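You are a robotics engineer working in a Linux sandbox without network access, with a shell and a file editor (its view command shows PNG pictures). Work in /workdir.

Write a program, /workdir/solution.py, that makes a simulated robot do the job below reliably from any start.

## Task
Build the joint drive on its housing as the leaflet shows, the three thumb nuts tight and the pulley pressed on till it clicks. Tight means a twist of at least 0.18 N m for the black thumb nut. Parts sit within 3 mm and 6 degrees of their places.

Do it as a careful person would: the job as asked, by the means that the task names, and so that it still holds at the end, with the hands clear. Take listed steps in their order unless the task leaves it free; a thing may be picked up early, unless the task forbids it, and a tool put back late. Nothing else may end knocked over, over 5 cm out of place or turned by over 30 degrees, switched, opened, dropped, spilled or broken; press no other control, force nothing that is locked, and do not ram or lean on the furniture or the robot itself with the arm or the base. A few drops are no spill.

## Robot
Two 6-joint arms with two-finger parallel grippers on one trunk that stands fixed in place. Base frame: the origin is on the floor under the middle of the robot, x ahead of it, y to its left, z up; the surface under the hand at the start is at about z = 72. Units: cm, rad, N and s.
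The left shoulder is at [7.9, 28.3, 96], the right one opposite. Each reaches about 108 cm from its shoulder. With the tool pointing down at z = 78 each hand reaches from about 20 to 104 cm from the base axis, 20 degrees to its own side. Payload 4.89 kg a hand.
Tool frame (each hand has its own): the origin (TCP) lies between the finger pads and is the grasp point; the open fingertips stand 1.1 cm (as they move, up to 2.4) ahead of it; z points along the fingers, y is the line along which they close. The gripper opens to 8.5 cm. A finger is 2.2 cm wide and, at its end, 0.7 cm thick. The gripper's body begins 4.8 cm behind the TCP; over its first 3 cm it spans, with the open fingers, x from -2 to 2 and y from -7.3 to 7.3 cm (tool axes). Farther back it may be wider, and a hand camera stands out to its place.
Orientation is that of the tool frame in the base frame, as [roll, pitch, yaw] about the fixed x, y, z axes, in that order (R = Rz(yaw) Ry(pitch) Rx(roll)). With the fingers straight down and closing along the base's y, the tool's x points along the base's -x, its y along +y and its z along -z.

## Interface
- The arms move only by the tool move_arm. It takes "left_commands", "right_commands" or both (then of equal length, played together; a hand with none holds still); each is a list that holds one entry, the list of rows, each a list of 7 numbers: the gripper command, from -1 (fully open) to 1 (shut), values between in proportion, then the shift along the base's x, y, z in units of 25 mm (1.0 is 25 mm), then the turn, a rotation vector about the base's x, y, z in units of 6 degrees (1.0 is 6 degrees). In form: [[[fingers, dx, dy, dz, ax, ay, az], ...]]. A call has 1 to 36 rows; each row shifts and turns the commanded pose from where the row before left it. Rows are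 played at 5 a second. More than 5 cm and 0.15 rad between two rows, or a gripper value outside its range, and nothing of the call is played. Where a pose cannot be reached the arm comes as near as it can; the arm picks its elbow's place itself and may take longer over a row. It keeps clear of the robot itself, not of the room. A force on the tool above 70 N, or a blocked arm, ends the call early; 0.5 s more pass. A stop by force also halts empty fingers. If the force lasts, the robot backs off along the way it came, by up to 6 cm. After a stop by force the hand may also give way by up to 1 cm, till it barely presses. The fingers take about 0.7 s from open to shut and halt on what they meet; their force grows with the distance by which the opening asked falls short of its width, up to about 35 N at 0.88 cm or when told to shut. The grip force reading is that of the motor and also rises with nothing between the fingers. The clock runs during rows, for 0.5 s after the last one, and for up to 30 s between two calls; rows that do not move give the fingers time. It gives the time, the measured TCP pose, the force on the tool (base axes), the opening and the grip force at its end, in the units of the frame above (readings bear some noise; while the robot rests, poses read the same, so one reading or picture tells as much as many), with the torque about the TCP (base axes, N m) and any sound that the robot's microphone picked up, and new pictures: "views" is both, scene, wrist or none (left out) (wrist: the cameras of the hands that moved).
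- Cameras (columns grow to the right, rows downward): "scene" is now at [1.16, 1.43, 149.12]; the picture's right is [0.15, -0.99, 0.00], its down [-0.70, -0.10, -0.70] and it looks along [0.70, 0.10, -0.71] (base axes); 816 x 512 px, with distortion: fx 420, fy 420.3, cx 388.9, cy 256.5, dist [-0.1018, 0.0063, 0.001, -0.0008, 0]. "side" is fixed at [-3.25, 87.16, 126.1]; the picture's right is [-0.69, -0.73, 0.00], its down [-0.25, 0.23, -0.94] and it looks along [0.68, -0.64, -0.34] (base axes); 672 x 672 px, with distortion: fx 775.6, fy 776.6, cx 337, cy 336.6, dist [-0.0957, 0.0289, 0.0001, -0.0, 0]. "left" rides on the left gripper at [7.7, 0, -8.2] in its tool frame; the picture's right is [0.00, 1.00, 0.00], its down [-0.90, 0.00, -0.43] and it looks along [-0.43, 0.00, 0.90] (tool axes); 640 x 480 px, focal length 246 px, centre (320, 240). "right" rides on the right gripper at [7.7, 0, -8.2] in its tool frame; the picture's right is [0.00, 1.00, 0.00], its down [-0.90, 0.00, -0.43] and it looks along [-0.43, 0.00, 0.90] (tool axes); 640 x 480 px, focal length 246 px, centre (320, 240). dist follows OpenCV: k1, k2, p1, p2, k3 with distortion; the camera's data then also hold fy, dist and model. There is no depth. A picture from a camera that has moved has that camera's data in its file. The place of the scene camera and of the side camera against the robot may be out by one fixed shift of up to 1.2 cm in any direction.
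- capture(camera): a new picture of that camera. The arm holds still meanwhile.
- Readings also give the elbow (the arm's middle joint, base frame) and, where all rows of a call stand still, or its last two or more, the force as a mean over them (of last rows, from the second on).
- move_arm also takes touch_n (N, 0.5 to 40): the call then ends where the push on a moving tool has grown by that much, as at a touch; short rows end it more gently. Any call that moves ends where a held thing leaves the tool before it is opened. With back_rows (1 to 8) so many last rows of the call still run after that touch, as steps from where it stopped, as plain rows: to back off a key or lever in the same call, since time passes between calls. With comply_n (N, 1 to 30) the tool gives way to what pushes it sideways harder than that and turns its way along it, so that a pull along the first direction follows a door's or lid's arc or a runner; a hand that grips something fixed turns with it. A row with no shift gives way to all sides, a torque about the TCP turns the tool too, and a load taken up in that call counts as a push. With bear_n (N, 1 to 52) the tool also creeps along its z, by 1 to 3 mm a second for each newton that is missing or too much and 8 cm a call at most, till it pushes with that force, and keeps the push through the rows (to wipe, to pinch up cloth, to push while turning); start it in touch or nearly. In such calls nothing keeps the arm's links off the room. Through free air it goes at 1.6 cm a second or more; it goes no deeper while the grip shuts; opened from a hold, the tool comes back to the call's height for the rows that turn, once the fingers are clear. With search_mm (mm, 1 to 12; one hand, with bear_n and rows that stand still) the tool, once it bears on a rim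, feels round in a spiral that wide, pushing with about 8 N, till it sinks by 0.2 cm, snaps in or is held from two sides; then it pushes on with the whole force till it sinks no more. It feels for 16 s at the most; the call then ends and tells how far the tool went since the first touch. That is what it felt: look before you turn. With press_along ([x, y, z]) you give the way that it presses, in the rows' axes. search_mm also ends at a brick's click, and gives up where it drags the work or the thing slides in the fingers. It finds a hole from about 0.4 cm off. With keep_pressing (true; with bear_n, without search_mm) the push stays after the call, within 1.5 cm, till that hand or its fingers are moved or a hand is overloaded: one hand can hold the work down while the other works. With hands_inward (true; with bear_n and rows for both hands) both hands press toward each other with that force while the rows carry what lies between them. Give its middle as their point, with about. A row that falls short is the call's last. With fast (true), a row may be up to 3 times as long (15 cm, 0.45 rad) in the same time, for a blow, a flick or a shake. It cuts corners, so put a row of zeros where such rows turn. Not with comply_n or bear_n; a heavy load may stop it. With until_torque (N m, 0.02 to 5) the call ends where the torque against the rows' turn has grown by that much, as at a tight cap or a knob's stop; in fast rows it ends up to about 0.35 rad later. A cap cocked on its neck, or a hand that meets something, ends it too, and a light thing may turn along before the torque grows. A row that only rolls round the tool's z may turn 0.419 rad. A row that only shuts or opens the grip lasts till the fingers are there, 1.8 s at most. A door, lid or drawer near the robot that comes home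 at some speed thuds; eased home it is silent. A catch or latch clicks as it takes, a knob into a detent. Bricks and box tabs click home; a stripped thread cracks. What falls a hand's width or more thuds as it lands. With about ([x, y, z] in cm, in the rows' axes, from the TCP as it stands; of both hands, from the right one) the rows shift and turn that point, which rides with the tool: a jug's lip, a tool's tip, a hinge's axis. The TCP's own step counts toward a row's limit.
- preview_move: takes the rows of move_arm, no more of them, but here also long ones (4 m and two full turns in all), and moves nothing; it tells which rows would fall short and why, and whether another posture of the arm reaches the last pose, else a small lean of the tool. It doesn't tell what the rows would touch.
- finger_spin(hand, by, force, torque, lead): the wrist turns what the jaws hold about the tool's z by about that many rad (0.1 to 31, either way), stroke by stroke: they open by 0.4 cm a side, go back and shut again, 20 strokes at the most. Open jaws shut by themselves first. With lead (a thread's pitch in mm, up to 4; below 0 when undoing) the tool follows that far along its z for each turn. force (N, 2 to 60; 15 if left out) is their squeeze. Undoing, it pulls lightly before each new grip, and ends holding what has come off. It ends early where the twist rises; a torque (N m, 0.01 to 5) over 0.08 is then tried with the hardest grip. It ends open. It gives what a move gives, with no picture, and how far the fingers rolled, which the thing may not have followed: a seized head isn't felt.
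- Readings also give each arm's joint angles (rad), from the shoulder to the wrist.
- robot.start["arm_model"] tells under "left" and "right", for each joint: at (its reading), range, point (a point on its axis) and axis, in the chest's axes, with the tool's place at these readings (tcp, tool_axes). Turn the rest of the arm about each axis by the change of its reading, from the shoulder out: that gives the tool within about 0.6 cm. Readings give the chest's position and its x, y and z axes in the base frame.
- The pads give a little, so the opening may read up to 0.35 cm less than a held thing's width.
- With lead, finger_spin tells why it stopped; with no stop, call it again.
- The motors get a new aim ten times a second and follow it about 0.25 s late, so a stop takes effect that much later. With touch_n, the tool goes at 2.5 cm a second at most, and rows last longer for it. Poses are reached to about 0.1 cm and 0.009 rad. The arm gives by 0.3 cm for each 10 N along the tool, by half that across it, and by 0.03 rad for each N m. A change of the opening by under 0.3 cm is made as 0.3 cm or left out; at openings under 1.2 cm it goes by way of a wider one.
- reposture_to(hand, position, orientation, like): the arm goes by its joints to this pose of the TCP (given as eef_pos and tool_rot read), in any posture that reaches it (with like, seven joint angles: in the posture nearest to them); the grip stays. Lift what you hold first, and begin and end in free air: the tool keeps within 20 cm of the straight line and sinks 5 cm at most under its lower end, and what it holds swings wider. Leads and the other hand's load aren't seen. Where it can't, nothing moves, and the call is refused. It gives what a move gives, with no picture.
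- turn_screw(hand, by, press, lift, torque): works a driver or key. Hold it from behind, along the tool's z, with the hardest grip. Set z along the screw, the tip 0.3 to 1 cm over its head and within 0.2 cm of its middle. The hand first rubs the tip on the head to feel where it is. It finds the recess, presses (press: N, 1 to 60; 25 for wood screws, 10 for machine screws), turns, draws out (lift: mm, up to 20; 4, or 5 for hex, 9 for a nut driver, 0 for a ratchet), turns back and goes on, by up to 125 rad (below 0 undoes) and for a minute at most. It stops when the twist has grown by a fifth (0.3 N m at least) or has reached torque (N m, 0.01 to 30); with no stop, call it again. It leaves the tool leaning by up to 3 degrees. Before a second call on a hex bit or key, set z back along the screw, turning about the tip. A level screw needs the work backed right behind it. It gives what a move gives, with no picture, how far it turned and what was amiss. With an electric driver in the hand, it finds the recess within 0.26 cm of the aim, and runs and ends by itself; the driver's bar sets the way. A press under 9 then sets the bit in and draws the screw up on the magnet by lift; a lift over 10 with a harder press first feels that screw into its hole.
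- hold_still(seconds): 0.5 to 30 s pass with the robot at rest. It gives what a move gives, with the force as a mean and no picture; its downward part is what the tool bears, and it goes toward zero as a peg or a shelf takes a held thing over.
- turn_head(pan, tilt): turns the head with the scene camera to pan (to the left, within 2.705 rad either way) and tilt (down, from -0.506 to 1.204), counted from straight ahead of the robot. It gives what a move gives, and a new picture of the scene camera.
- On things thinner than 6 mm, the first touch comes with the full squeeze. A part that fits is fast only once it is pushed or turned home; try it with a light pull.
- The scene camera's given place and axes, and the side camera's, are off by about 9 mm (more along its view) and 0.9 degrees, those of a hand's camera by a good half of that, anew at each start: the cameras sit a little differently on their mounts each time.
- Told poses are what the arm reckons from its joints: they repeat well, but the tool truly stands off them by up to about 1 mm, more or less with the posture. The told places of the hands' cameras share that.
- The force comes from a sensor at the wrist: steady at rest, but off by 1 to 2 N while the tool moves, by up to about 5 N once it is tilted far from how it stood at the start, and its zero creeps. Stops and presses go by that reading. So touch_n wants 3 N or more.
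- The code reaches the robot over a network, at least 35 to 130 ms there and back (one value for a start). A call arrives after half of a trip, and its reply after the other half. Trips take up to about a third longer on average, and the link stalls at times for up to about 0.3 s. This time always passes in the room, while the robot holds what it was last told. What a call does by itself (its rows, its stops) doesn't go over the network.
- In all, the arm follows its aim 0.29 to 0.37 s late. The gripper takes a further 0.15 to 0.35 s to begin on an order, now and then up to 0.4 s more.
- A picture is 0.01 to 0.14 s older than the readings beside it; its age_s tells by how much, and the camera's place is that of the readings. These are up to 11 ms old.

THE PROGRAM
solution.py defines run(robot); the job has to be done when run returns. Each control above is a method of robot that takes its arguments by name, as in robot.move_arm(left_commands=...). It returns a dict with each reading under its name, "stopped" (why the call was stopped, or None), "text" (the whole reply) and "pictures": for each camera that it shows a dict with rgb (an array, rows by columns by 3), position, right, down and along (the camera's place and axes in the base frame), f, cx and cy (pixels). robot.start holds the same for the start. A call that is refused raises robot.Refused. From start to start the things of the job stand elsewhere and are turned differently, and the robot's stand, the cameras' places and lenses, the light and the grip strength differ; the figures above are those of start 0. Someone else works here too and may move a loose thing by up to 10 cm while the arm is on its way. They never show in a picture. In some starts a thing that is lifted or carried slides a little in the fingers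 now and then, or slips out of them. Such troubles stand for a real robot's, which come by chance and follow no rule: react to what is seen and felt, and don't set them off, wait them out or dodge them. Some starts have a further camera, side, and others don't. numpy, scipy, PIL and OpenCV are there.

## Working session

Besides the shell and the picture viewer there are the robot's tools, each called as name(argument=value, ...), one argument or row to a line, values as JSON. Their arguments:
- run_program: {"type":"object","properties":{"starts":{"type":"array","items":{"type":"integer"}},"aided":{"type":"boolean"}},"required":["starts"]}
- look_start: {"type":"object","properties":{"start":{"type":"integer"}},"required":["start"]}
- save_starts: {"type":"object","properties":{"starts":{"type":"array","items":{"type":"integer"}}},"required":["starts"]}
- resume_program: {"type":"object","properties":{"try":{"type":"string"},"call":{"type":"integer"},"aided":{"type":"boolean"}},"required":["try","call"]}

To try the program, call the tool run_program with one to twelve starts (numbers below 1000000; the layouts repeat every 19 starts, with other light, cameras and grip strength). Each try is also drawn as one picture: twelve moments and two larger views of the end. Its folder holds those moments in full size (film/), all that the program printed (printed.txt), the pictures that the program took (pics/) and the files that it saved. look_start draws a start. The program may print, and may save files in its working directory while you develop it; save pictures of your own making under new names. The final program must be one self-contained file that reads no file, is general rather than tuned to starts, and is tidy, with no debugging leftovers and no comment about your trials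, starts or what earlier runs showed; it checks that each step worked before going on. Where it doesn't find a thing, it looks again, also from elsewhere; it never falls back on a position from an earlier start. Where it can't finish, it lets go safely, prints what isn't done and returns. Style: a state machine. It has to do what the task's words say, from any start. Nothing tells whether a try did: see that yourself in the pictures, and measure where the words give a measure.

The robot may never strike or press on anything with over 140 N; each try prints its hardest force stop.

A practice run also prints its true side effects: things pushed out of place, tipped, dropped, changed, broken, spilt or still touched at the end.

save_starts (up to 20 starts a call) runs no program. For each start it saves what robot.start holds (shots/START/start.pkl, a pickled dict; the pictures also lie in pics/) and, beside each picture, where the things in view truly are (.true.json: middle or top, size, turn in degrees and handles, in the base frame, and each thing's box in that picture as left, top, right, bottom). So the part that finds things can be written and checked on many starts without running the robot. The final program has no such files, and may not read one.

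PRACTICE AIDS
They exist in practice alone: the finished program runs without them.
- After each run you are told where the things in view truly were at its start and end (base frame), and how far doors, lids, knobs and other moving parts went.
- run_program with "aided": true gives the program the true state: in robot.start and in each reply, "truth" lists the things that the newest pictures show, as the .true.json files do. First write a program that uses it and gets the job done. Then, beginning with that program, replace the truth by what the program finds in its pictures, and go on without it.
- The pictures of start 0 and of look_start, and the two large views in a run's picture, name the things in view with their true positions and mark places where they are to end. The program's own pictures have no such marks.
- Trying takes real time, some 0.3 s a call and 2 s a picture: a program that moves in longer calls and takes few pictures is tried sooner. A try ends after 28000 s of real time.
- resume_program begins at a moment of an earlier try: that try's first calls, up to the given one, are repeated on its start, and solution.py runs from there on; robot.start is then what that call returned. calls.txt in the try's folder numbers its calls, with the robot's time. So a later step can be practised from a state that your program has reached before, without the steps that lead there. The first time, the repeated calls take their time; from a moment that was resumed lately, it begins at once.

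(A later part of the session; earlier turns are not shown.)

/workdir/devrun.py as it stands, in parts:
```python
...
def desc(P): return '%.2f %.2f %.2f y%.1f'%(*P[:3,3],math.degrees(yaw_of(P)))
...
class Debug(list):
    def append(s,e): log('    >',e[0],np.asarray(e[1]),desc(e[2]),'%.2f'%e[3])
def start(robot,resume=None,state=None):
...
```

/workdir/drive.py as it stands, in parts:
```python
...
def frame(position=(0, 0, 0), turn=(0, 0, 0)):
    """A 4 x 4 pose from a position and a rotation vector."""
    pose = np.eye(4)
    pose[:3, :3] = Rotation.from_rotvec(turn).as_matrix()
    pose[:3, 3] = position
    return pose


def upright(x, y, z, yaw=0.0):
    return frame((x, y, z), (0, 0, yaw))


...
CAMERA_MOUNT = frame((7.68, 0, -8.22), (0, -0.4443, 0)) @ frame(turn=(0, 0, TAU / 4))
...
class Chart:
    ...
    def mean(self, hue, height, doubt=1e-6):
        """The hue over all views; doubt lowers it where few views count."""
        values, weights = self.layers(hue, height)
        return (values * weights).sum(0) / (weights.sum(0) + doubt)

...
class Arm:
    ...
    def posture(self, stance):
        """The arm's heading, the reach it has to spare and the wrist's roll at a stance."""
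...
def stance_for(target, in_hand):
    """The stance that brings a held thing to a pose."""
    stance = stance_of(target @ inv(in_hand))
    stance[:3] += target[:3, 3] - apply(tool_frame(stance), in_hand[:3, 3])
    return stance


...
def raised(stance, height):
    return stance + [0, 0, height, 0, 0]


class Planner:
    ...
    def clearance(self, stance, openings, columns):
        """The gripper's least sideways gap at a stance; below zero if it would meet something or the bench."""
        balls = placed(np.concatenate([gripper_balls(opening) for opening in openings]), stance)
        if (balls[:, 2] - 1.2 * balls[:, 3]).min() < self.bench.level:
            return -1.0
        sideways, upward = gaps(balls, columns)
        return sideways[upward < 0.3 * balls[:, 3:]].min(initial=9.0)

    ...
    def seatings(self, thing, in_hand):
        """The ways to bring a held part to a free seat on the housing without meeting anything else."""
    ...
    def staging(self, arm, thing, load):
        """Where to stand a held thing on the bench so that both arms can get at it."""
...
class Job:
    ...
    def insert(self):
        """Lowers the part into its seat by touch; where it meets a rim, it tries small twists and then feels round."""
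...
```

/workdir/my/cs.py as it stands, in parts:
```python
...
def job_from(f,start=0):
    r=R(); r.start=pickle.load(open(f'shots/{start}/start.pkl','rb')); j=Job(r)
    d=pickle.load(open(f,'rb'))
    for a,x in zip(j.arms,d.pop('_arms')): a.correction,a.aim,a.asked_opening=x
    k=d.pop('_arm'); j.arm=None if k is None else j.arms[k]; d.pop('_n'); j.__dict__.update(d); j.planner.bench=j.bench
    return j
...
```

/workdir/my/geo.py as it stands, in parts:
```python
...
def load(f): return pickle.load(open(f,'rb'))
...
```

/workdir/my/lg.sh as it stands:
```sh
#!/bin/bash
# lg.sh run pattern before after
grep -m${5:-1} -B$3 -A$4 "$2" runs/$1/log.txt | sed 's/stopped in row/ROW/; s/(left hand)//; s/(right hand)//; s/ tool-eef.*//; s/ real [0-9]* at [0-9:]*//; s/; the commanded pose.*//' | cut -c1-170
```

```bash
cd /workdir; my/lg.sh 025_start73 "flange didn't go in" 30 45 | grep -v "^    0" | cut -c1-160; grep -h calibration runs/025_start*/log.txt
```

```text
  #203 t384.1 r n7  [74.1, -38.16, 79.86] yaw 16.1 F [1.0, 0.2, 0.1] T -0.01 w 4.25 
  #204 t386.6 r n8 {'touch_n': 6} [74.14, -38.17, 75.9] yaw 16.1 F [0.8, 0.2, 0.9] T 0.0 w 4.25 
  #205 t388.7 r n1  [74.13, -38.17, 75.9] yaw 16.1 F [0.6, 0.0, 1.7] T 0.01 w 2.35 
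    > held flange [0.05 0.   3.9 ] 0.01 -0.03 3.89 y-164.8 0.91
== carry (after call 206) flange
  #207 t392.7 r n15  [76.96, 1.57, 86.03] yaw 22.4 F [0.2, -0.5, 0.2] T -0.01 w 2.35 
== align (after call 207) flange
    > held flange [ 0.01 -0.03  3.89] 0.03 -0.02 3.87 y-164.9 0.97
    > housing 0 76.95 1.52 72.03 y67.2 0.93
== insert (after call 208) flange
  #209 t394.2 r n3  [77.0, 1.55, 84.39] yaw 22.3 F [0.3, 0.0, 0.7] T 0.01 w 2.35 
  #210 t396.6 r n13 {'touch_n': 7} [77.01, 1.56, 83.55] yaw 22.3 F [0.5, 0.3, -0.1] T -0.01 w 2.35 ROW 8 : TOUCH
    > insert flange [0.] 0.00 0.00 6.50 y-60.0 1.14
  #211 t397.6 r n1  [77.02, 1.56, 83.96] yaw 22.3 F [0.2, 0.0, -0.1] T -0.02 w 2.35 
  #212 t398.8 r n2  [77.02, 1.56, 83.96] yaw 26.2 F [0.4, -0.1, -0.1] T -0.01 w 2.35 
  #213 t401.5 r n10 {'touch_n': 10} [76.96, 1.58, 82.72] yaw 26.2 F [0.7, -0.2, 1.3] T 0.0 w 2.35 ROW 10 : TOUCH
    > insert flange [4.] 0.00 0.00 6.50 y-56.0 0.31
  #214 t402.5 r n1  [76.97, 1.57, 83.01] yaw 26.2 F [0.6, 0.3, -0.1] T -0.01 w 2.35 
  #215 t403.7 r n2  [76.98, 1.59, 83.0] yaw 18.3 F [0.8, 0.8, 0.0] T 0.02 w 2.35 
  #216 t405.8 r n6 {'touch_n': 10} [77.0, 1.57, 82.69] yaw 18.3 F [0.3, 0.6, 1.5] T 0.01 w 2.35 ROW 6 : TOUCH
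    > insert flange [-4.] 0.00 0.00 6.50 y-64.0 0.28
  #217 t406.8 r n1  [77.0, 1.59, 82.98] yaw 18.3 F [0.3, 0.1, -0.2] T 0.0 w 2.35 
  #218 t408.0 r n2  [76.99, 1.58, 83.07] yaw 22.4 F [0.5, -0.1, -0.1] T -0.01 w 2.35 
  #219 t410.0 r n6 {'touch_n': 10} [76.98, 1.6, 82.7] yaw 22.4 F [0.5, 0.5, 1.6] T 0.0 w 2.35 ROW 6 : TOUCH
    > insert flange [0.] 0.00 0.00 6.50 y-60.0 0.29
  #220 t416.8 r n3 {'bear_n': 10, 'search_mm': 3} [76.44, 1.65, 82.71] yaw 23.0 F [-1.7, 2.4, -0.4] T -0.01 w 2.35 the right tool went since the first touch: [-
    > search flange [0] 0.00 0.00 6.50 y-60.0 0.30
  #221 t418.4 r n4  [76.59, 1.5, 85.29] yaw 23.0 F [0.5, 0.0, -0.1] T -0.01 w 2.35 
PRINT setback: the flange didn't go in
== carry (after call 221) flange
  #222 t420.1 r n4  [77.06, 1.46, 86.1] yaw 22.5 F [0.3, 0.3, 0.1] T 0.0 w 2.35 
== align (after call 222) flange
    > held flange [ 0.02 -0.02  3.88] 0.10 -0.02 3.90 y-161.7 0.82
    > housing 0 76.42 1.64 72.03 y67.5 0.94
== insert (after call 223) flange
  #224 t421.7 r n3  [76.58, 1.66, 84.49] yaw 24.1 F [0.7, -0.1, 0.4] T -0.01 w 2.35 
  #225 t424.2 r n13 {'touch_n': 7} [76.6, 1.68, 83.38] yaw 24.1 F [0.3, 0.7, 1.9] T 0.01 w 2.35 ROW 10 : TOUCH
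    > insert flange [0.] 0.00 0.00 6.50 y-60.0 0.97
  #226 t425.3 r n1  [76.6, 1.63, 83.69] yaw 24.1 F [0.4, 0.3, -0.1] T 0.01 w 2.35 
  #227 t426.5 r n2  [76.55, 1.66, 83.74] yaw 27.9 F [0.6, 0.3, -0.1] T 0.0 w 2.35 
  #228 t428.9 r n9 {'touch_n': 10} [76.47, 1.7, 82.7] yaw 27.9 F [-0.6, 0.2, 1.2] T 0.03 w 2.35 ROW 9 : TOUCH
    > insert flange [4.] 0.00 0.00 6.50 y-56.0 0.29
  #229 t429.9 r n1  [76.49, 1.69, 82.9] yaw 27.9 F [-2.2, 0.2, -0.8] T 0.02 w 2.35 
  #230 t431.2 r n2  [76.47, 1.7, 83.03] yaw 20.5 F [-2.3, 0.3, 0.4] T 0.0 w 2.35 
  #231 t433.2 r n6 {'touch_n': 10} [76.47, 1.67, 82.69] yaw 20.4 F [-0.1, 0.2, 1.1] T 0.01 w 2.35 ROW 6 : TOUCH
    > insert flange [-4.] 0.00 0.00 6.50 y-64.0 0.28
  #232 t434.2 r n1  [76.5, 1.68, 82.95] yaw 20.5 F [-2.2, 0.2, -0.8] T 0.01 w 2.35 
  #233 t435.4 r n2  [76.52, 1.7, 83.0] yaw 24.2 F [-2.2, 0.5, -0.5] T 0.0 w 2.35 
  #234 t437.3 r n6 {'touch_n': 10} [76.48, 1.69, 82.68] yaw 24.2 F [-1.3, 0.1, 1.7] T 0.01 w 2.35 ROW 6 : TOUCH
    > insert flange [0.] 0.00 0.00 6.50 y-60.0 0.27
  #235 t454.7 r n3 {'bear_n': 10, 'search_mm': 3} [75.66, 1.49, 82.74] yaw 24.4 F [9.8, -3.1, 8.6] T -0.02 w 2.35 the right tool went since the first touch: [-0
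    > search flange [0] 0.00 0.00 6.50 y-60.0 0.33
  #236 t456.4 r n4  [75.27, 1.67, 84.69] yaw 24.8 F [0.3, 0.3, -0.3] T -0.02 w 2.35 
PRINT setback: the flange didn't go in
== set_down (after call 236) flange
  #237 t459.2 r n10  [69.53, -19.52, 77.1] yaw 16.5 F [0.5, 0.3, 0.3] T 0.0 w 2.35 
  #238 t461.5 r n9 {'touch_n': 5} [69.54, -19.51, 76.19] yaw 16.5 F [0.4, 0.0, 0.6] T 0.0 w 2.35 ROW 8 : TOUCH
  #239 t462.9 r n1  [69.54, -19.51, 76.19] yaw 16.5 F [0.2, 0.2, 0.5] T 0.01 w 3.12 
  #240 t464.8 r n5  [69.53, -19.52, 80.38] yaw 16.5 F [0.3, 0.2, -0.1] T -0.01 w 3.12 
== choose (after call 240) flange
== look (after call 240) flange
  #241 t468.1 r n6  [77.14, -18.46, 80.12] yaw 8.0 F [0.2, 0.1, -0.3] T -0.01 w 8.51 
    > top flange [ 69.5 -19.5] 69.54 -19.55 72.02 y-2.0 1.00
    > still nut [ 84.38 -14.66] 84.38 -14.65 72.02 y26.4 0.97
== pick (after call 242) flange
  #243 t471.3 r n6  [69.52, -19.56, 79.77] yaw 12.8 F [0.8, 0.3, 0.2] T 0.0 w 4.25 
  #244 t473.7 r n8 {'touch_n': 6} [69.52, -19.55, 75.86] yaw 12.8 F [0.8, 0.0, 0.5] T 0.0 w 4.25 
  #245 t475.8 r n1  [69.52, -19.56, 75.86] yaw 12.8 F [0.9, -0.2, 1.0] T 0.0 w 2.35 
    > held flange [-0.01  0.    3.86] -0.08 -0.03 3.85 y-165.2 0.90
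== carry (after call 246) flange
  #247 t478.9 r n10  [76.34, 1.69, 85.93] yaw 22.1 F [0.2, -0.6, 0.0] T 0.0 w 2.35 
    > calibration [0.93 0.95 0.96 0.87] 80.93 8.82 72.15 y123.0 0.20
    > calibration [0.94 0.92 0.9  0.91] 80.96 8.77 72.08 y123.1 0.15
    > calibration [0.94 0.91 0.95 0.9 ] 82.00 -15.78 72.15 y-44.9 0.18
    > calibration [0.94 0.91 0.86 0.91] 82.01 -15.91 72.09 y-45.0 0.17
    > calibration [0.92 0.94 0.96 0.91] 93.41 7.18 72.01 y-93.8 0.21
    > calibration [0.96 0.95 0.87 0.92] 93.43 7.18 72.05 y-93.7 0.23
    > calibration [0.97 0.94 0.91 0.9 ] 65.28 -6.67 72.10 y30.9 0.15
    > calibration [0.96 0.95 0.9  0.88] 65.35 -6.70 72.00 y30.6 0.12
    > calibration [0.93 0.81 0.96 0.85] 71.54 16.02 72.03 y-0.3 0.20
    > calibration [0.9  0.86 0.89 0.91] 71.52 16.03 72.04 y-0.5 0.14
    > calibration [0.94 0.9  0.93 0.92] 82.19 5.97 72.12 y-167.4 0.15
    > calibration [0.95 0.96 0.91 0.93] 82.07 5.88 72.12 y-167.3 0.20
    > calibration [0.92 0.94 0.95 0.87] 77.08 7.62 72.04 y-95.4 0.14
    > calibration [0.59 0.59 0.51 0.25] 77.11 7.60 71.88 y160.6 0.17
    > calibration [0.92 0.93 0.94 0.87] 77.07 7.61 72.04 y-95.6 0.13
    > calibration [0.95 0.88 0.87 0.89] 77.11 7.62 72.04 y-95.8 0.16
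    > calibration [0.95 0.92 0.95 0.92] 83.09 -1.16 72.03 y90.1 0.15
    > calibration [0.92 0.96 0.86 0.9 ] 83.11 -1.22 72.12 y90.1 0.21
    > calibration [0.98 0.92 0.9  0.88] 72.81 -4.90 72.07 y-64.3 0.15
    > calibration [0.96 0.94 0.89 0.91] 72.90 -4.96 72.02 y-64.7 0.17
    > calibration [0.95 0.92 0.9  0.89] 81.47 -1.78 72.06 y63.2 0.15
    > calibration [0.96 0.96 0.89 0.91] 81.48 -1.75 71.98 y63.3 0.15
    > calibration [0.96 0.94 0.96 0.9 ] 76.92 5.00 72.05 y-15.1 0.14
    > calibration [0.93 0.94 0.89 0.88] 76.88 5.05 72.04 y-15.1 0.17
    > calibration [0.93 0.94 0.92 0.9 ] 79.19 5.03 72.03 y-90.0 0.16
    > calibration [0.96 0.92 0.9  0.92] 79.18 4.95 72.01 y-89.9 0.16
```

```bash
cd /workdir; grep -A22 "== align (after call 247)" runs/025_start73/log.txt | cut -c1-150 | grep -v "^    0"; grep -E "#220|#235" runs/025_start73/log.txt | cut -c130-400; grep -h "insert flange\|insert disc\|insert bearing\|insert cam" runs/025_start*/log.txt | awk '{printf "%s %s %s; ", $3,$4,$NF}'; cat my/cs.py; python3 - <<'EOF'
import sys; sys.path.insert(0,'my')
from dv import *
for f in sorted(glob.glob('runs/025_start73/0*_*.vw')):
    n=int(os.path.basename(f)[:4])
    if 190<n<262:
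        d=load(f); print(os.path.basename(f),[(t['name'][-6:],t['centre'],t.get('turn'),t['tilt']) for t in d['truth'] if t['name'][-4:] in ('ange','disc','ring',' cam','sing')])
EOF
```

```text
== align (after call 247) real 626 at 15:35 flange
    > held flange [-0.08 -0.03  3.85] -0.06 -0.03 3.84 y-165.2 0.93
    > housing 0 76.22 1.62 71.98 y65.6 0.14
    > housing 2 75.55 1.52 72.04 y66.8 0.95
== insert (after call 248) real 628 at 15:35 flange
  #249 t480.8 r n3  [75.44, 1.53, 84.39] yaw 21.6 F [0.6, 0.2, 0.5] T 0.0 w 2.35 
  #250 t484.3 r n13 {'touch_n': 7} [75.52, 1.55, 82.36] yaw 21.6 F [0.6, 0.0, 2.1] T -0.01 w 2.35 stopped in row 13 (right hand): TOUCH
    > insert flange [0.] 0.00 0.00 6.50 y-60.0 -0.02
== release (after call 250) real 637 at 15:36 flange
  #251 t485.7 r n1  [75.52, 1.54, 82.36] yaw 21.6 F [0.6, 0.0, 0.6] T 0.0 w 3.17 
  #252 t487.5 r n5  [75.49, 1.53, 86.81] yaw 21.6 F [0.4, 0.0, -0.3] T 0.0 w 3.17 
    > housing 0 75.57 1.54 72.05 y66.8 0.94
    > sits flange [0] 0.03 0.03 0.00 y-0.2 0.98
PRINT flange mounted
== choose (after call 253) real 642 at 15:36 flange
== look (after call 253) real 642 at 15:36 cover
  #254 t492.9 r n21  [43.04, -51.9, 100.02] yaw 0.4 F [0.6, 0.6, 0.4] T 0.0 w 3.12 
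  #255 t498.9 l n21  [97.42, 22.76, 81.36] yaw -4.2 F [-0.4, -1.3, 0.2] T 0.06 w 8.51 
    > top cover [89.65 23.31] 89.72 23.22 72.02 y26.2 0.92
== pick (after call 256) real 653 at 15:36 cover
 went since the first touch: [-0.55, 0.07, 0.02] | stopped in row 3 (right hand): it sank and bears again, or is held from two sides; the commanded pose is now the measured one
went since the first touch: [-0.81, -0.22, 0.05]
cam [0.] 0.07; bearing [0.] -0.05; disc [0.] 0.03; flange [0.] 0.00; cam [0.] 0.01; bearing [0.] 0.03; disc [0.] -0.03; flange [0.] -0.01; cam [0.] 0.93; cam [6.] 0.90; cam [-6.] 0.87; cam [12.] 0.60; cam [-12.] 0.57; cam [18.] 0.91; cam [-18.] 0.68; cam [0.] 0.22; bearing [0.] -0.05; disc [0.] -0.01; flange [0.] -0.00; cam [0.] -0.09; bearing [0.] -0.11; disc [0.] -0.01; flange [0.] -0.03; cam [0.] 0.01; bearing [0.] -0.03; disc [0.] 0.00; flange [0.] -0.05; cam [0.] 0.07; bearing [0.] 0.20; bearing [0.] -0.11; disc [0.] -0.00; flange [0.] -0.04; cam [0.] 0.01; bearing [0.] 0.02; disc [0.] -0.00; flange [0.] 0.02; cam [0.] 0.06; bearing [0.] -0.03; disc [0.] -0.00; flange [0.] -0.00; cam [0.] 0.08; bearing [0.] 0.07; disc [0.] 0.96; disc [4.] -0.06; flange [0.] 1.14; flange [4.] 0.31; flange [-4.] 0.28; flange [0.] 0.29; flange [0.] 0.97; flange [4.] 0.29; flange [-4.] 0.28; flange [0.] 0.27; flange [0.] -0.02; cam [0.] 0.87; cam [6.] 0.44; cam [-6.] 0.51; cam [12.] 0.60; cam [-12.] 0.66; cam [18.] 0.65; cam [-18.] 0.78; cam [0.] 0.40; bearing [0.] -0.00; disc [0.] -0.05; flange [0.] -0.02; cam [0.] 0.02; bearing [0.] -0.08; disc [0.] 0.05; flange [0.] 0.03; from dv import *
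import drive
class R: pass
def job_from(f,start=0):
    r=R(); r.start=pickle.load(open(f'shots/{start}/start.pkl','rb')); j=Job(r)
    d=pickle.load(open(f,'rb'))
    for a,x in zip(j.arms,d.pop('_arms')): a.correction,a.aim,a.asked_opening=x
    k=d.pop('_arm'); j.arm=None if k is None else j.arms[k]; d.pop('_n'); j.__dict__.update(d); j.planner.bench=j.bench
    return j
if __name__=='__main__':
  for f in ('runs/022_start41/state_0458_carry.pkl','runs/022_start42/state_0053_carry.pkl'):
    j=job_from(f); o=j.planner.seatings(j.thing,j.in_hand); print(j.arm.name,len(o),desc(j.bench.housing))
    print(np.array([(j.arm.posture(x.stance)[1],j.arm.posture(raised(x.stance,4.5))[1]) for x in o]).T[:,::4])
0192_align_disc.vw [('ousing', [76.3, 1.8, 76.6], None, 0), ('ss cam', [77.1, 1.8, 78.0], None, 0), ('earing', [77.2, 1.8, 78.0], None, 0), ('d disc', [77.1, 1.9, 83.2], None, 0), ('flange', [74.1, -38.2, 74.1], None, 0)]
0200_release_disc.vw [('ousing', [76.3, 1.8, 76.6], None, 0), ('ss cam', [77.1, 1.8, 78.0], None, 0), ('earing', [77.1, 1.8, 78.0], None, 0), ('d disc', [77.1, 1.8, 78.6], None, 0), ('flange', [74.1, -38.2, 74.1], None, 0)]
0202_look_flange.vw [('ousing', [76.3, 1.8, 76.6], None, 0), ('ss cam', [77.1, 1.8, 78.0], None, 0), ('earing', [77.1, 1.8, 78.0], None, 0), ('d disc', [77.1, 1.8, 78.6], None, 0), ('flange', [74.1, -38.2, 74.1], None, 0)]
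0206_pick_flange.vw [('ousing', [76.3, 1.8, 76.6], None, 0), ('ss cam', [77.1, 1.8, 78.0], None, 0), ('earing', [77.1, 1.8, 78.0], None, 0), ('d disc', [77.1, 1.8, 78.6], None, 0), ('flange', [74.1, -38.2, 74.1], None, 0)]
0208_align_flange.vw [('ousing', [76.3, 1.8, 76.6], None, 0), ('ss cam', [77.1, 1.8, 78.0], None, 0), ('earing', [77.1, 1.8, 78.0], None, 0), ('d disc', [77.1, 1.8, 78.6], None, 0), ('flange', [76.9, 1.5, 84.2], None, 0)]
0223_align_flange.vw [('ousing', [75.7, 2.0, 76.6], None, 0), ('ss cam', [76.5, 1.9, 78.0], None, 0), ('earing', [76.5, 1.9, 78.0], None, 0), ('d disc', [76.5, 1.9, 78.6], None, 0), ('flange', [77.0, 1.4, 84.0], None, 0)]
0242_look_flange.vw [('ousing', [74.9, 1.8, 76.6], None, 0), ('ss cam', [75.7, 1.8, 78.0], None, 0), ('earing', [75.7, 1.8, 78.0], None, 0), ('d disc', [75.6, 1.8, 78.6], None, 0), ('flange', [69.6, -19.5, 74.1], None, 0)]
0246_pick_flange.vw [('ousing', [74.9, 1.8, 76.6], None, 0), ('ss cam', [75.7, 1.8, 78.0], None, 0), ('earing', [75.7, 1.8, 78.0], None, 0), ('d disc', [75.6, 1.8, 78.6], None, 0), ('flange', [69.6, -19.6, 74.1], None, 0)]
0248_align_flange.vw [('ousing', [74.9, 1.8, 76.6], None, 0), ('ss cam', [75.7, 1.8, 78.0], None, 0), ('earing', [75.7, 1.8, 78.0], None, 0), ('d disc', [75.6, 1.8, 78.6], None, 0), ('flange', [76.4, 1.7, 84.2], None, 0)]
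0253_release_flange.vw [('ousing', [74.9, 1.8, 76.6], None, 0), ('ss cam', [75.7, 1.8, 78.0], None, 0), ('earing', [75.7, 1.8, 78.0], None, 0), ('d disc', [75.6, 1.8, 78.6], None, 0), ('flange', [75.6, 1.6, 80.6], None, 0)]
0256_look_cover.vw [('ousing', [74.9, 1.8, 76.6], None, 0), ('ss cam', [75.7, 1.8, 78.0], None, 0), ('earing', [75.7, 1.8, 78.0], None, 0), ('d disc', [75.6, 1.8, 78.6], None, 0), ('flange', [75.6, 1.6, 80.6], None, 0)]
0260_pick_cover.vw [('ousing', [74.9, 1.8, 76.6], None, 0), ('ss cam', [75.7, 1.8, 78.0], None, 0), ('earing', [75.7, 1.8, 78.0], None, 0), ('d disc', [75.6, 1.8, 78.6], None, 0), ('flange', [75.6, 1.6, 80.6], None, 0)]
```

```bash
cd /workdir; for r in 65 74; do grep -m1 -A42 "== align.*cam" runs/025_start$r/log.txt | sed 's/stopped in row/ROW/; s/(left hand)//; s/(right hand)//' | cut -c1-190 | grep -v "^    0" | grep -v " n1  \| n2  " | head -24; done; python3 - <<'EOF'
import sys; sys.path.insert(0,'my')
from cs import *
j=job_from(sorted(glob.glob('runs/025_start68/state_*_carry.pkl'))[0])
print(j.load.pose, j.plan.grasp.load.pose, desc(j.bench.housing))
o=j.planner.seatings(j.thing,j.load.pose); print([(x.merit,x.stance,j.arm.posture(x.stance)) for x in o])
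o=j.planner.seatings(j.thing,j.plan.grasp.load.pose); print([(x.merit,x.stance,j.arm.posture(x.stance)) for x in o])
print(j.planner.staging(j.arm,j.thing,j.load))
EOF
```

```text
== align (after call 52) real 100 at 15:26 cam
    > held cam [-0.02  0.02  2.63] 0.01 0.04 2.63 y3.8 0.82
    > housing 0 72.48 -15.08 72.03 y-112.5 0.90
== insert (after call 53) real 101 at 15:26 cam
  #54 t113.2 r n3  [72.3, -15.45, 82.18] yaw 70.5 F [0.1, -1.3, -0.1] T 0.04 w 1.96 
  #55 t115.6 r n13 {'touch_n': 7} [72.33, -15.41, 81.1] yaw 70.5 F [0.7, -0.2, 0.9] T 0.04 w 1.96 ROW 9 : TOUCH
    > insert cam [0.] 0.30 0.00 5.50 y0.0 0.93
  #58 t119.4 r n9 {'touch_n': 10} [72.35, -15.39, 81.07] yaw 76.7 F [0.0, 0.2, 1.3] T 0.0 w 1.96 ROW 6 : TOUCH
    > insert cam [6.] 0.30 0.03 5.50 y6.0 0.90
  #60 t121.5 r n3  [72.34, -15.39, 81.49] yaw 64.4 F [-0.6, 0.1, 0.2] T 0.02 w 1.96 
  #61 t123.4 r n9 {'touch_n': 10} [72.35, -15.37, 81.04] yaw 64.4 F [0.7, -0.1, 0.5] T 0.02 w 1.96 ROW 6 : TOUCH
    > insert cam [-6.] 0.30 -0.03 5.50 y-6.0 0.87
  #63 t125.8 r n4  [72.44, -15.5, 81.42] yaw 82.3 F [-0.2, -0.6, 0.1] T 0.02 w 1.96 
  #64 t127.6 r n9 {'touch_n': 10} [72.42, -15.47, 80.77] yaw 82.3 F [-1.2, -0.1, -3.9] T 0.0 w 1.96 ROW 6 : TOUCH
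    > insert cam [12.] 0.29 0.06 5.50 y12.0 0.60
  #66 t130.0 r n4  [72.33, -15.38, 81.26] yaw 58.5 F [-0.3, -0.9, -0.5] T 0.01 w 1.96 
  #67 t132.0 r n8 {'touch_n': 10} [72.3, -15.39, 80.74] yaw 58.6 F [0.2, -0.1, 1.7] T 0.04 w 1.96 ROW 7 : TOUCH
    > insert cam [-12.] 0.29 -0.06 5.50 y-12.0 0.57
  #69 t134.6 r n5  [72.45, -15.39, 81.16] yaw 88.5 F [0.6, -0.5, 0.3] T 0.01 w 1.96 
  #70 t136.1 r n7 {'touch_n': 10} [72.43, -15.4, 81.08] yaw 88.4 F [-0.2, -0.8, 2.0] T 0.02 w 1.96 ROW 4 : TOUCH
    > insert cam [18.] 0.29 0.09 5.50 y18.0 0.91
  #72 t138.8 r n6  [72.31, -15.39, 81.36] yaw 52.7 F [0.0, -0.5, 0.3] T 0.0 w 1.96 
  #73 t140.8 r n9 {'touch_n': 10} [72.27, -15.38, 80.85] yaw 52.7 F [0.2, -0.2, 1.0] T 0.02 w 1.96 ROW 7 : TOUCH
    > insert cam [-18.] 0.29 -0.09 5.50 y-18.0 0.68
== align (after call 42) real 85 at 15:26 cam
    > held cam [-0.05 -0.01  2.61] -0.04 -0.01 2.61 y-177.2 0.67
    > housing 0 76.91 4.99 72.04 y-15.1 0.92
== insert (after call 43) real 86 at 15:26 cam
  #44 t96.1 r n3  [77.19, 4.87, 82.15] yaw -13.0 F [0.1, 0.1, 0.3] T 0.02 w 1.95 
  #45 t98.6 r n13 {'touch_n': 7} [77.31, 4.89, 81.02] yaw -12.5 F [-0.4, -0.2, 0.5] T 0.01 w 1.95 ROW 10 : TOUCH
    > insert cam [0.] 0.30 0.00 5.50 y0.0 0.87
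  #48 t103.0 r n9 {'touch_n': 10} [77.21, 4.96, 80.59] yaw -6.8 F [0.3, -0.7, 0.2] T -0.01 w 1.95 ROW 8 : TOUCH
    > insert cam [6.] 0.30 0.03 5.50 y6.0 0.44
  #50 t105.4 r n3  [77.22, 4.86, 80.96] yaw -18.5 F [0.0, 0.3, -0.7] T 0.01 w 1.95 
  #51 t107.2 r n7 {'touch_n': 10} [77.18, 4.88, 80.66] yaw -18.9 F [0.9, 0.3, -0.2] T 0.04 w 1.95 ROW 6 : TOUCH
    > insert cam [-6.] 0.30 -0.03 5.50 y-6.0 0.51
  #53 t109.6 r n4  [77.21, 5.0, 81.03] yaw -0.9 F [0.3, -0.2, -0.5] T 0.01 w 1.95 
  #54 t111.4 r n7 {'touch_n': 10} [77.24, 4.96, 80.75] yaw -1.0 F [-0.4, 0.0, 0.2] T -0.02 w 1.95 ROW 6 : TOUCH
    > insert cam [12.] 0.29 0.06 5.50 y12.0 0.60
  #56 t113.8 r n4  [77.19, 4.86, 81.11] yaw -24.7 F [0.2, -0.3, -0.5] T 0.01 w 1.95 
  #57 t115.6 r n7 {'touch_n': 10} [77.17, 4.78, 80.81] yaw -24.6 F [0.1, -0.3, -0.7] T 0.02 w 1.95 ROW 6 : TOUCH
    > insert cam [-12.] 0.29 -0.06 5.50 y-12.0 0.66
  #59 t118.2 r n5  [77.18, 4.97, 81.14] yaw 5.1 F [0.5, -0.1, -0.1] T 0.0 w 1.95 
  #60 t120.2 r n8 {'touch_n': 10} [77.18, 4.99, 80.8] yaw 5.0 F [0.3, 0.2, -0.2] T -0.01 w 1.95 ROW 7 : TOUCH
    > insert cam [18.] 0.29 0.09 5.50 y18.0 0.65
  #62 t123.0 r n6  [77.11, 4.86, 81.13] yaw -30.8 F [0.9, -0.3, -0.1] T 0.01 w 1.95 
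  #63 t124.8 r n8 {'touch_n': 10} [77.15, 4.8, 80.93] yaw -30.7 F [0.2, -0.5, 1.2] T 0.02 w 1.95 ROW 6 : TOUCH
    > insert cam [-18.] 0.29 -0.09 5.50 y-18.0 0.78Traceback (most recent call last):
  File "<stdin>", line 4, in <module>
AttributeError: 'NoneType' object has no attribute 'grasp'
```

```bash
cd /workdir; grep -h -A3 "search_mm" runs/025_start{65,74}/log.txt | cut -c1-330; python3 - <<'EOF'
import sys; sys.path.insert(0,'my')
from cs import *
j=job_from(sorted(glob.glob('runs/025_start68/state_*_carry.pkl'))[0])
print(j.load.pose, desc(j.bench.housing), j.bench.level, j.arm.name)
o=j.planner.seatings(j.thing,j.load.pose); print([(x.merit,x.stance,j.arm.posture(x.stance)) for x in o])
print(j.planner.staging(j.arm,j.thing,j.load))
for s in (0,.2): print(j.planner.clearance(raised(stance_for(upright(60,0,j.bench.level),j.load.pose),s),(1.92,2.72),np.zeros((0,5))))
for f in sorted(glob.glob('runs/025_start68/0*_pick*.vw'))[:2]:
    d=load(f); print([(t['name'][-6:],t['centre'],t['tilt']) for t in d['truth'] if 'cam' in t['name']])
EOF
grep -h "held cam" runs/025_start*/log.txt | head -40 | cut -c15-70 | paste - - 
```

```text
  #77 t162.9 r n3 {'bear_n': 10, 'search_mm': 3} [72.42, -15.35, 79.91] yaw 72.2 F [0.1, -9.1, 9.3] T -0.01 w 1.92 the right tool went since the first touch: [0.03, 0.01, -0.47]
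    > search cam [0] 0.30 0.00 5.50 y0.0 -0.26
== release (after call 77) real 164 at 15:27 cam
  #78 t165.0 r n1  [72.43, -15.36, 79.92] yaw 72.2 F [-0.5, -0.3, 0.8] T 0.01 w 2.76 
--
  #67 t136.8 r n3 {'bear_n': 10, 'search_mm': 3} [76.81, 4.7, 80.01] yaw -12.6 F [-0.1, -0.2, 1.0] T 0.01 w 1.91 the right tool went since the first touch: [-0.29, -0.18, -0.56] | stopped in row 3 (right hand): it sank and bears again, or is held from two sides; the commanded pose is now the measured one
    > search cam [0] 0.30 0.00 5.50 y0.0 -0.14
== release (after call 67) real 136 at 15:27 cam
  #68 t138.5 r n1  [76.8, 4.7, 80.01] yaw -12.6 F [0.3, -0.5, 0.4] T 0.02 w 2.77 
[[-0.999  0.043  0.002  0.196]
 [ 0.043  0.999  0.002  0.038]
 [-0.002  0.003 -1.     2.228]
 [ 0.     0.     0.     1.   ]] 71.534 16.066 71.959 yaw -0.4 tilt 0.0 72.03792815059751 left
[]
None
-1.0
-1.0
[('ss cam', [85.9, 20.8, 72.5], 0)]
[('ss cam', [85.9, 20.8, 72.5], 0)]
 [0.   0.   2.56] 0.07 -0.03 2.56 y-0.7 0.86	 [ 0.07 -0.03  2.56] 0.07 -0.02 2.56 y-2.9 0.68
 [0.12 0.   2.59] 0.10 -0.01 2.59 y178.6 0.88	 [ 0.1  -0.01  2.59] 0.12 -0.01 2.59 y176.7 0.71
 [0.02 0.   2.63] -0.02 0.02 2.63 y2.1 0.87	 [-0.02  0.02  2.63] 0.01 0.04 2.63 y3.8 0.82
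 [0.02 0.   2.62] 0.01 -0.03 2.61 y177.3 0.76	 [ 0.01 -0.03  2.61] 0.05 -0.03 2.62 y175.6 0.75
 [ 0.22 -0.    2.23] 0.20 0.04 2.23 y177.5 0.85	 [0.07 0.   2.15] 0.02 0.05 2.15 y-174.0 0.88
 [ 0.09 -0.    2.2 ] 0.05 0.01 2.21 y-176.8 0.82	 [0.08 0.   2.16] 0.07 0.05 2.16 y173.2 0.84
 [0.21 0.   2.23] 0.16 0.03 2.23 y178.2 0.80	 [-0.06  0.    2.54] -0.04 -0.02 2.53 y0.0 0.72
 [-0.04 -0.02  2.53] -0.03 -0.03 2.53 y-0.1 0.64	 [0.06 0.   2.58] 0.03 -0.01 2.58 y-1.9 0.70
 [ 0.03 -0.01  2.58] 0.04 0.01 2.58 y-0.3 0.80	 [-0.    0.    2.58] 0.09 -0.02 2.58 y-1.0 0.60
 [ 0.09 -0.02  2.58] 0.11 -0.03 2.58 y-0.6 0.75	 [-0.09 -0.    2.52] -0.08 0.00 2.52 y178.9 0.81
 [-0.08  0.    2.52] -0.09 -0.01 2.52 y178.9 0.75	 [0.02 0.   2.49] 0.01 -0.01 2.49 y3.2 0.74
 [ 0.01 -0.01  2.49] 0.00 -0.04 2.49 y0.7 0.86	 [0.02 0.   2.61] -0.05 -0.01 2.61 y-178.2 0.78
 [-0.05 -0.01  2.61] -0.04 -0.01 2.61 y-177.2 0.67	 [0.   0.   2.52] -0.01 -0.01 2.52 y-0.5 0.74
 [-0.01 -0.01  2.52] 0.00 -0.01 2.52 y1.8 0.73	
```

```bash
cd /workdir; for r in 57 63 65 67 68 69 70 71 72 73 74 75; do echo -n "$r: "; grep -h "_calibrate_.*tool-eef" runs/025_start$r/log.txt | sed 's/.*tool-eef//; s/aim-eef.*//' | sed -n '1p;5p' | tr '\n' ' '; grep -h "_pick_cam.*tool-eef" runs/025_start$r/log.txt | sed 's/.*tool-eef//; s/aim-eef.*//' | head -1; done; grep -h "tool-eef" runs/025_start68/log.txt | sed 's/aim-eef.*//' | sed -n '14,24p'
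```

```text
57:  [ 0.01  0.03 -0.06]   [-0.01  0.02  0.02]   [0.03 0.02 0.03] 
63:  [ 0.02 -0.02 -0.03]   [-0.   -0.04  0.02]   [-0.02 -0.    0.01] 
65:  [ 0.04 -0.01  0.01]   [-0.03  0.02 -0.01]   [ 0.   -0.04 -0.05] 
67:  [-0.01 -0.02 -0.05]   [-0.02 -0.    0.03]   [ 0.01 -0.04 -0.02] 
68:  [ 0.01 -0.01  0.03]   [-0.13 -0.    0.37]   [-0.17 -0.01  0.38] 
69:  [-0.02 -0.04 -0.02]   [ 0.02 -0.01  0.02]   [0.02 0.   0.02] 
70:  [ 0.   -0.03 -0.07]   [-0.02  0.03  0.02]   [-0.    0.05  0.03] 
71:  [-0.    0.02 -0.03]   [-0.   -0.    0.04]   [ 0.02  0.03 -0.01] 
72:  [-0.02 -0.01  0.02]   [-0.01  0.01  0.05]   [-0.01 -0.01  0.02] 
73:  [ 0.03 -0.01 -0.03]   [0.01 0.   0.03]   [-0.01  0.04  0.03] 
74:  [ 0.02 -0.01 -0.04]   [-0.03  0.01  0.04]   [ 0.03 -0.01 -0.02] 
75:  [-0.03 -0.02 -0.02]   [-0.02 -0.02  0.01]   [-0.03 -0.05  0.04] 
    0030_calibrate_none.vw tool-eef [-0.13  0.    0.34] 
    0032_calibrate_none.vw tool-eef [-0.16 -0.05  0.4 ] 
    0034_calibrate_none.vw tool-eef [-0.16 -0.03  0.37] 
    0036_look_cam.vw tool-eef [-0.18 -0.02  0.35] 
    0040_pick_cam.vw tool-eef [-0.17 -0.01  0.38] 
    0044_survey_cam.vw tool-eef [-0.16 -0.01  0.41] 
    0046_survey_cam.vw tool-eef [-0.13 -0.    0.35] 
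    0048_survey_cam.vw tool-eef [-0.15  0.02  0.37] 
    0050_survey_cam.vw tool-eef [-0.16 -0.01  0.35] 
    0053_survey_cam.vw tool-eef [-0.    0.01 -0.  ] 
    0055_survey_cam.vw tool-eef [-0.01  0.01 -0.02] 
```

```bash
cd /workdir; python3 - <<'EOF'
import sys; sys.path.insert(0,'my')
from dv import *
np.set_printoptions(precision=3,suppress=True,linewidth=200)
for r in (57,63,65,68,70,74):
    M={'left':[],'right':[]}
    for f in sorted(glob.glob(f'runs/025_start{r}/0*.vw'))[:60]:
        d=pickle.load(open(f,'rb')); m=inv(d['pose'])@d['told']@inv(CAMERA_MOUNT)
        M[d['arm']].append(np.r_[m[:3,3],np.degrees(Rotation.from_matrix(m[:3,:3]).as_rotvec())])
    for a in M: print(r,a,len(M[a]),np.mean(M[a],0),np.std(M[a],0))
for s in sorted(glob.glob('shots/*/start.pkl'),key=lambda s:int(s.split('/')[1])):
    st=pickle.load(open(s,'rb')); out=[]
    for a in('left','right'):
        p=st['pictures'][a]; T=np.eye(4); T[:3,:3]=np.c_[p['right'],p['down'],p['along']]; T[:3,3]=p['position']
        P=frame(st[a+'_eef_pos'],Rotation.from_euler('xyz',st[a+'_tool_rot']).as_rotvec()); m=inv(P)@T@inv(CAMERA_MOUNT)
        out.append(np.r_[m[:3,3],np.degrees(Rotation.from_matrix(m[:3,:3]).as_rotvec())])
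    if np.abs(out)[:,:3].max()>.1 or np.abs(out)[:,3:].max()>.2: print(s,*out)
print(len(glob.glob('shots/*/start.pkl')))
print({k:(v if not hasattr(v,'shape') or v.size<10 else v.shape) for k,v in p.items()})
EOF
```

```text
57 left 42 [-0.013  0.016  0.03  -0.031 -0.026  0.023] [0.02  0.018 0.016 0.041 0.036 0.036]
57 right 18 [ 0.012 -0.003 -0.046 -0.04  -0.041  0.005] [0.026 0.015 0.015 0.03  0.036 0.032]
63 left 42 [-0.009 -0.02   0.028  0.075 -0.077 -0.031] [0.021 0.019 0.017 0.042 0.049 0.032]
63 right 18 [-0.004  0.001 -0.026  0.075 -0.048 -0.049] [0.024 0.018 0.011 0.045 0.052 0.031]
65 left 30 [-0.013 -0.006  0.031  0.056 -0.045 -0.012] [0.021 0.022 0.02  0.047 0.053 0.042]
65 right 30 [ 0.009 -0.008 -0.026  0.054 -0.001 -0.002] [0.026 0.022 0.016 0.05  0.043 0.042]
68 left 34 [-0.147 -0.012  0.372 -0.019 -0.037  0.043] [0.018 0.018 0.019 0.042 0.033 0.026]
68 right 24 [-0.01   0.005 -0.011 -0.028 -0.043  0.061] [0.016 0.018 0.016 0.032 0.035 0.035]
70 left 40 [-0.01   0.015  0.029  0.006 -0.041  0.003] [0.021 0.024 0.012 0.042 0.037 0.037]
70 right 20 [ 0.007 -0.018 -0.056  0.007 -0.051 -0.005] [0.022 0.015 0.016 0.035 0.041 0.05 ]
74 left 41 [-0.013  0.012  0.025  0.038 -0.105 -0.034] [0.02  0.025 0.015 0.063 0.047 0.045]
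74 right 19 [ 0.001 -0.009 -0.035  0.051 -0.096 -0.028] [0.018 0.022 0.02  0.031 0.064 0.038]
19
{'position': array([ 55.66, -22.02, 108.72]), 'right': array([-0.002,  1.   , -0.001]), 'down': array([0.903, 0.002, 0.43 ]), 'along': array([ 0.43 , -0.   , -0.903]), 'f': 245.9, 'cx': 320.0, 'cy': 240.0, 'age_s': 0.029, 'rgb': (480, 640, 3)}
```

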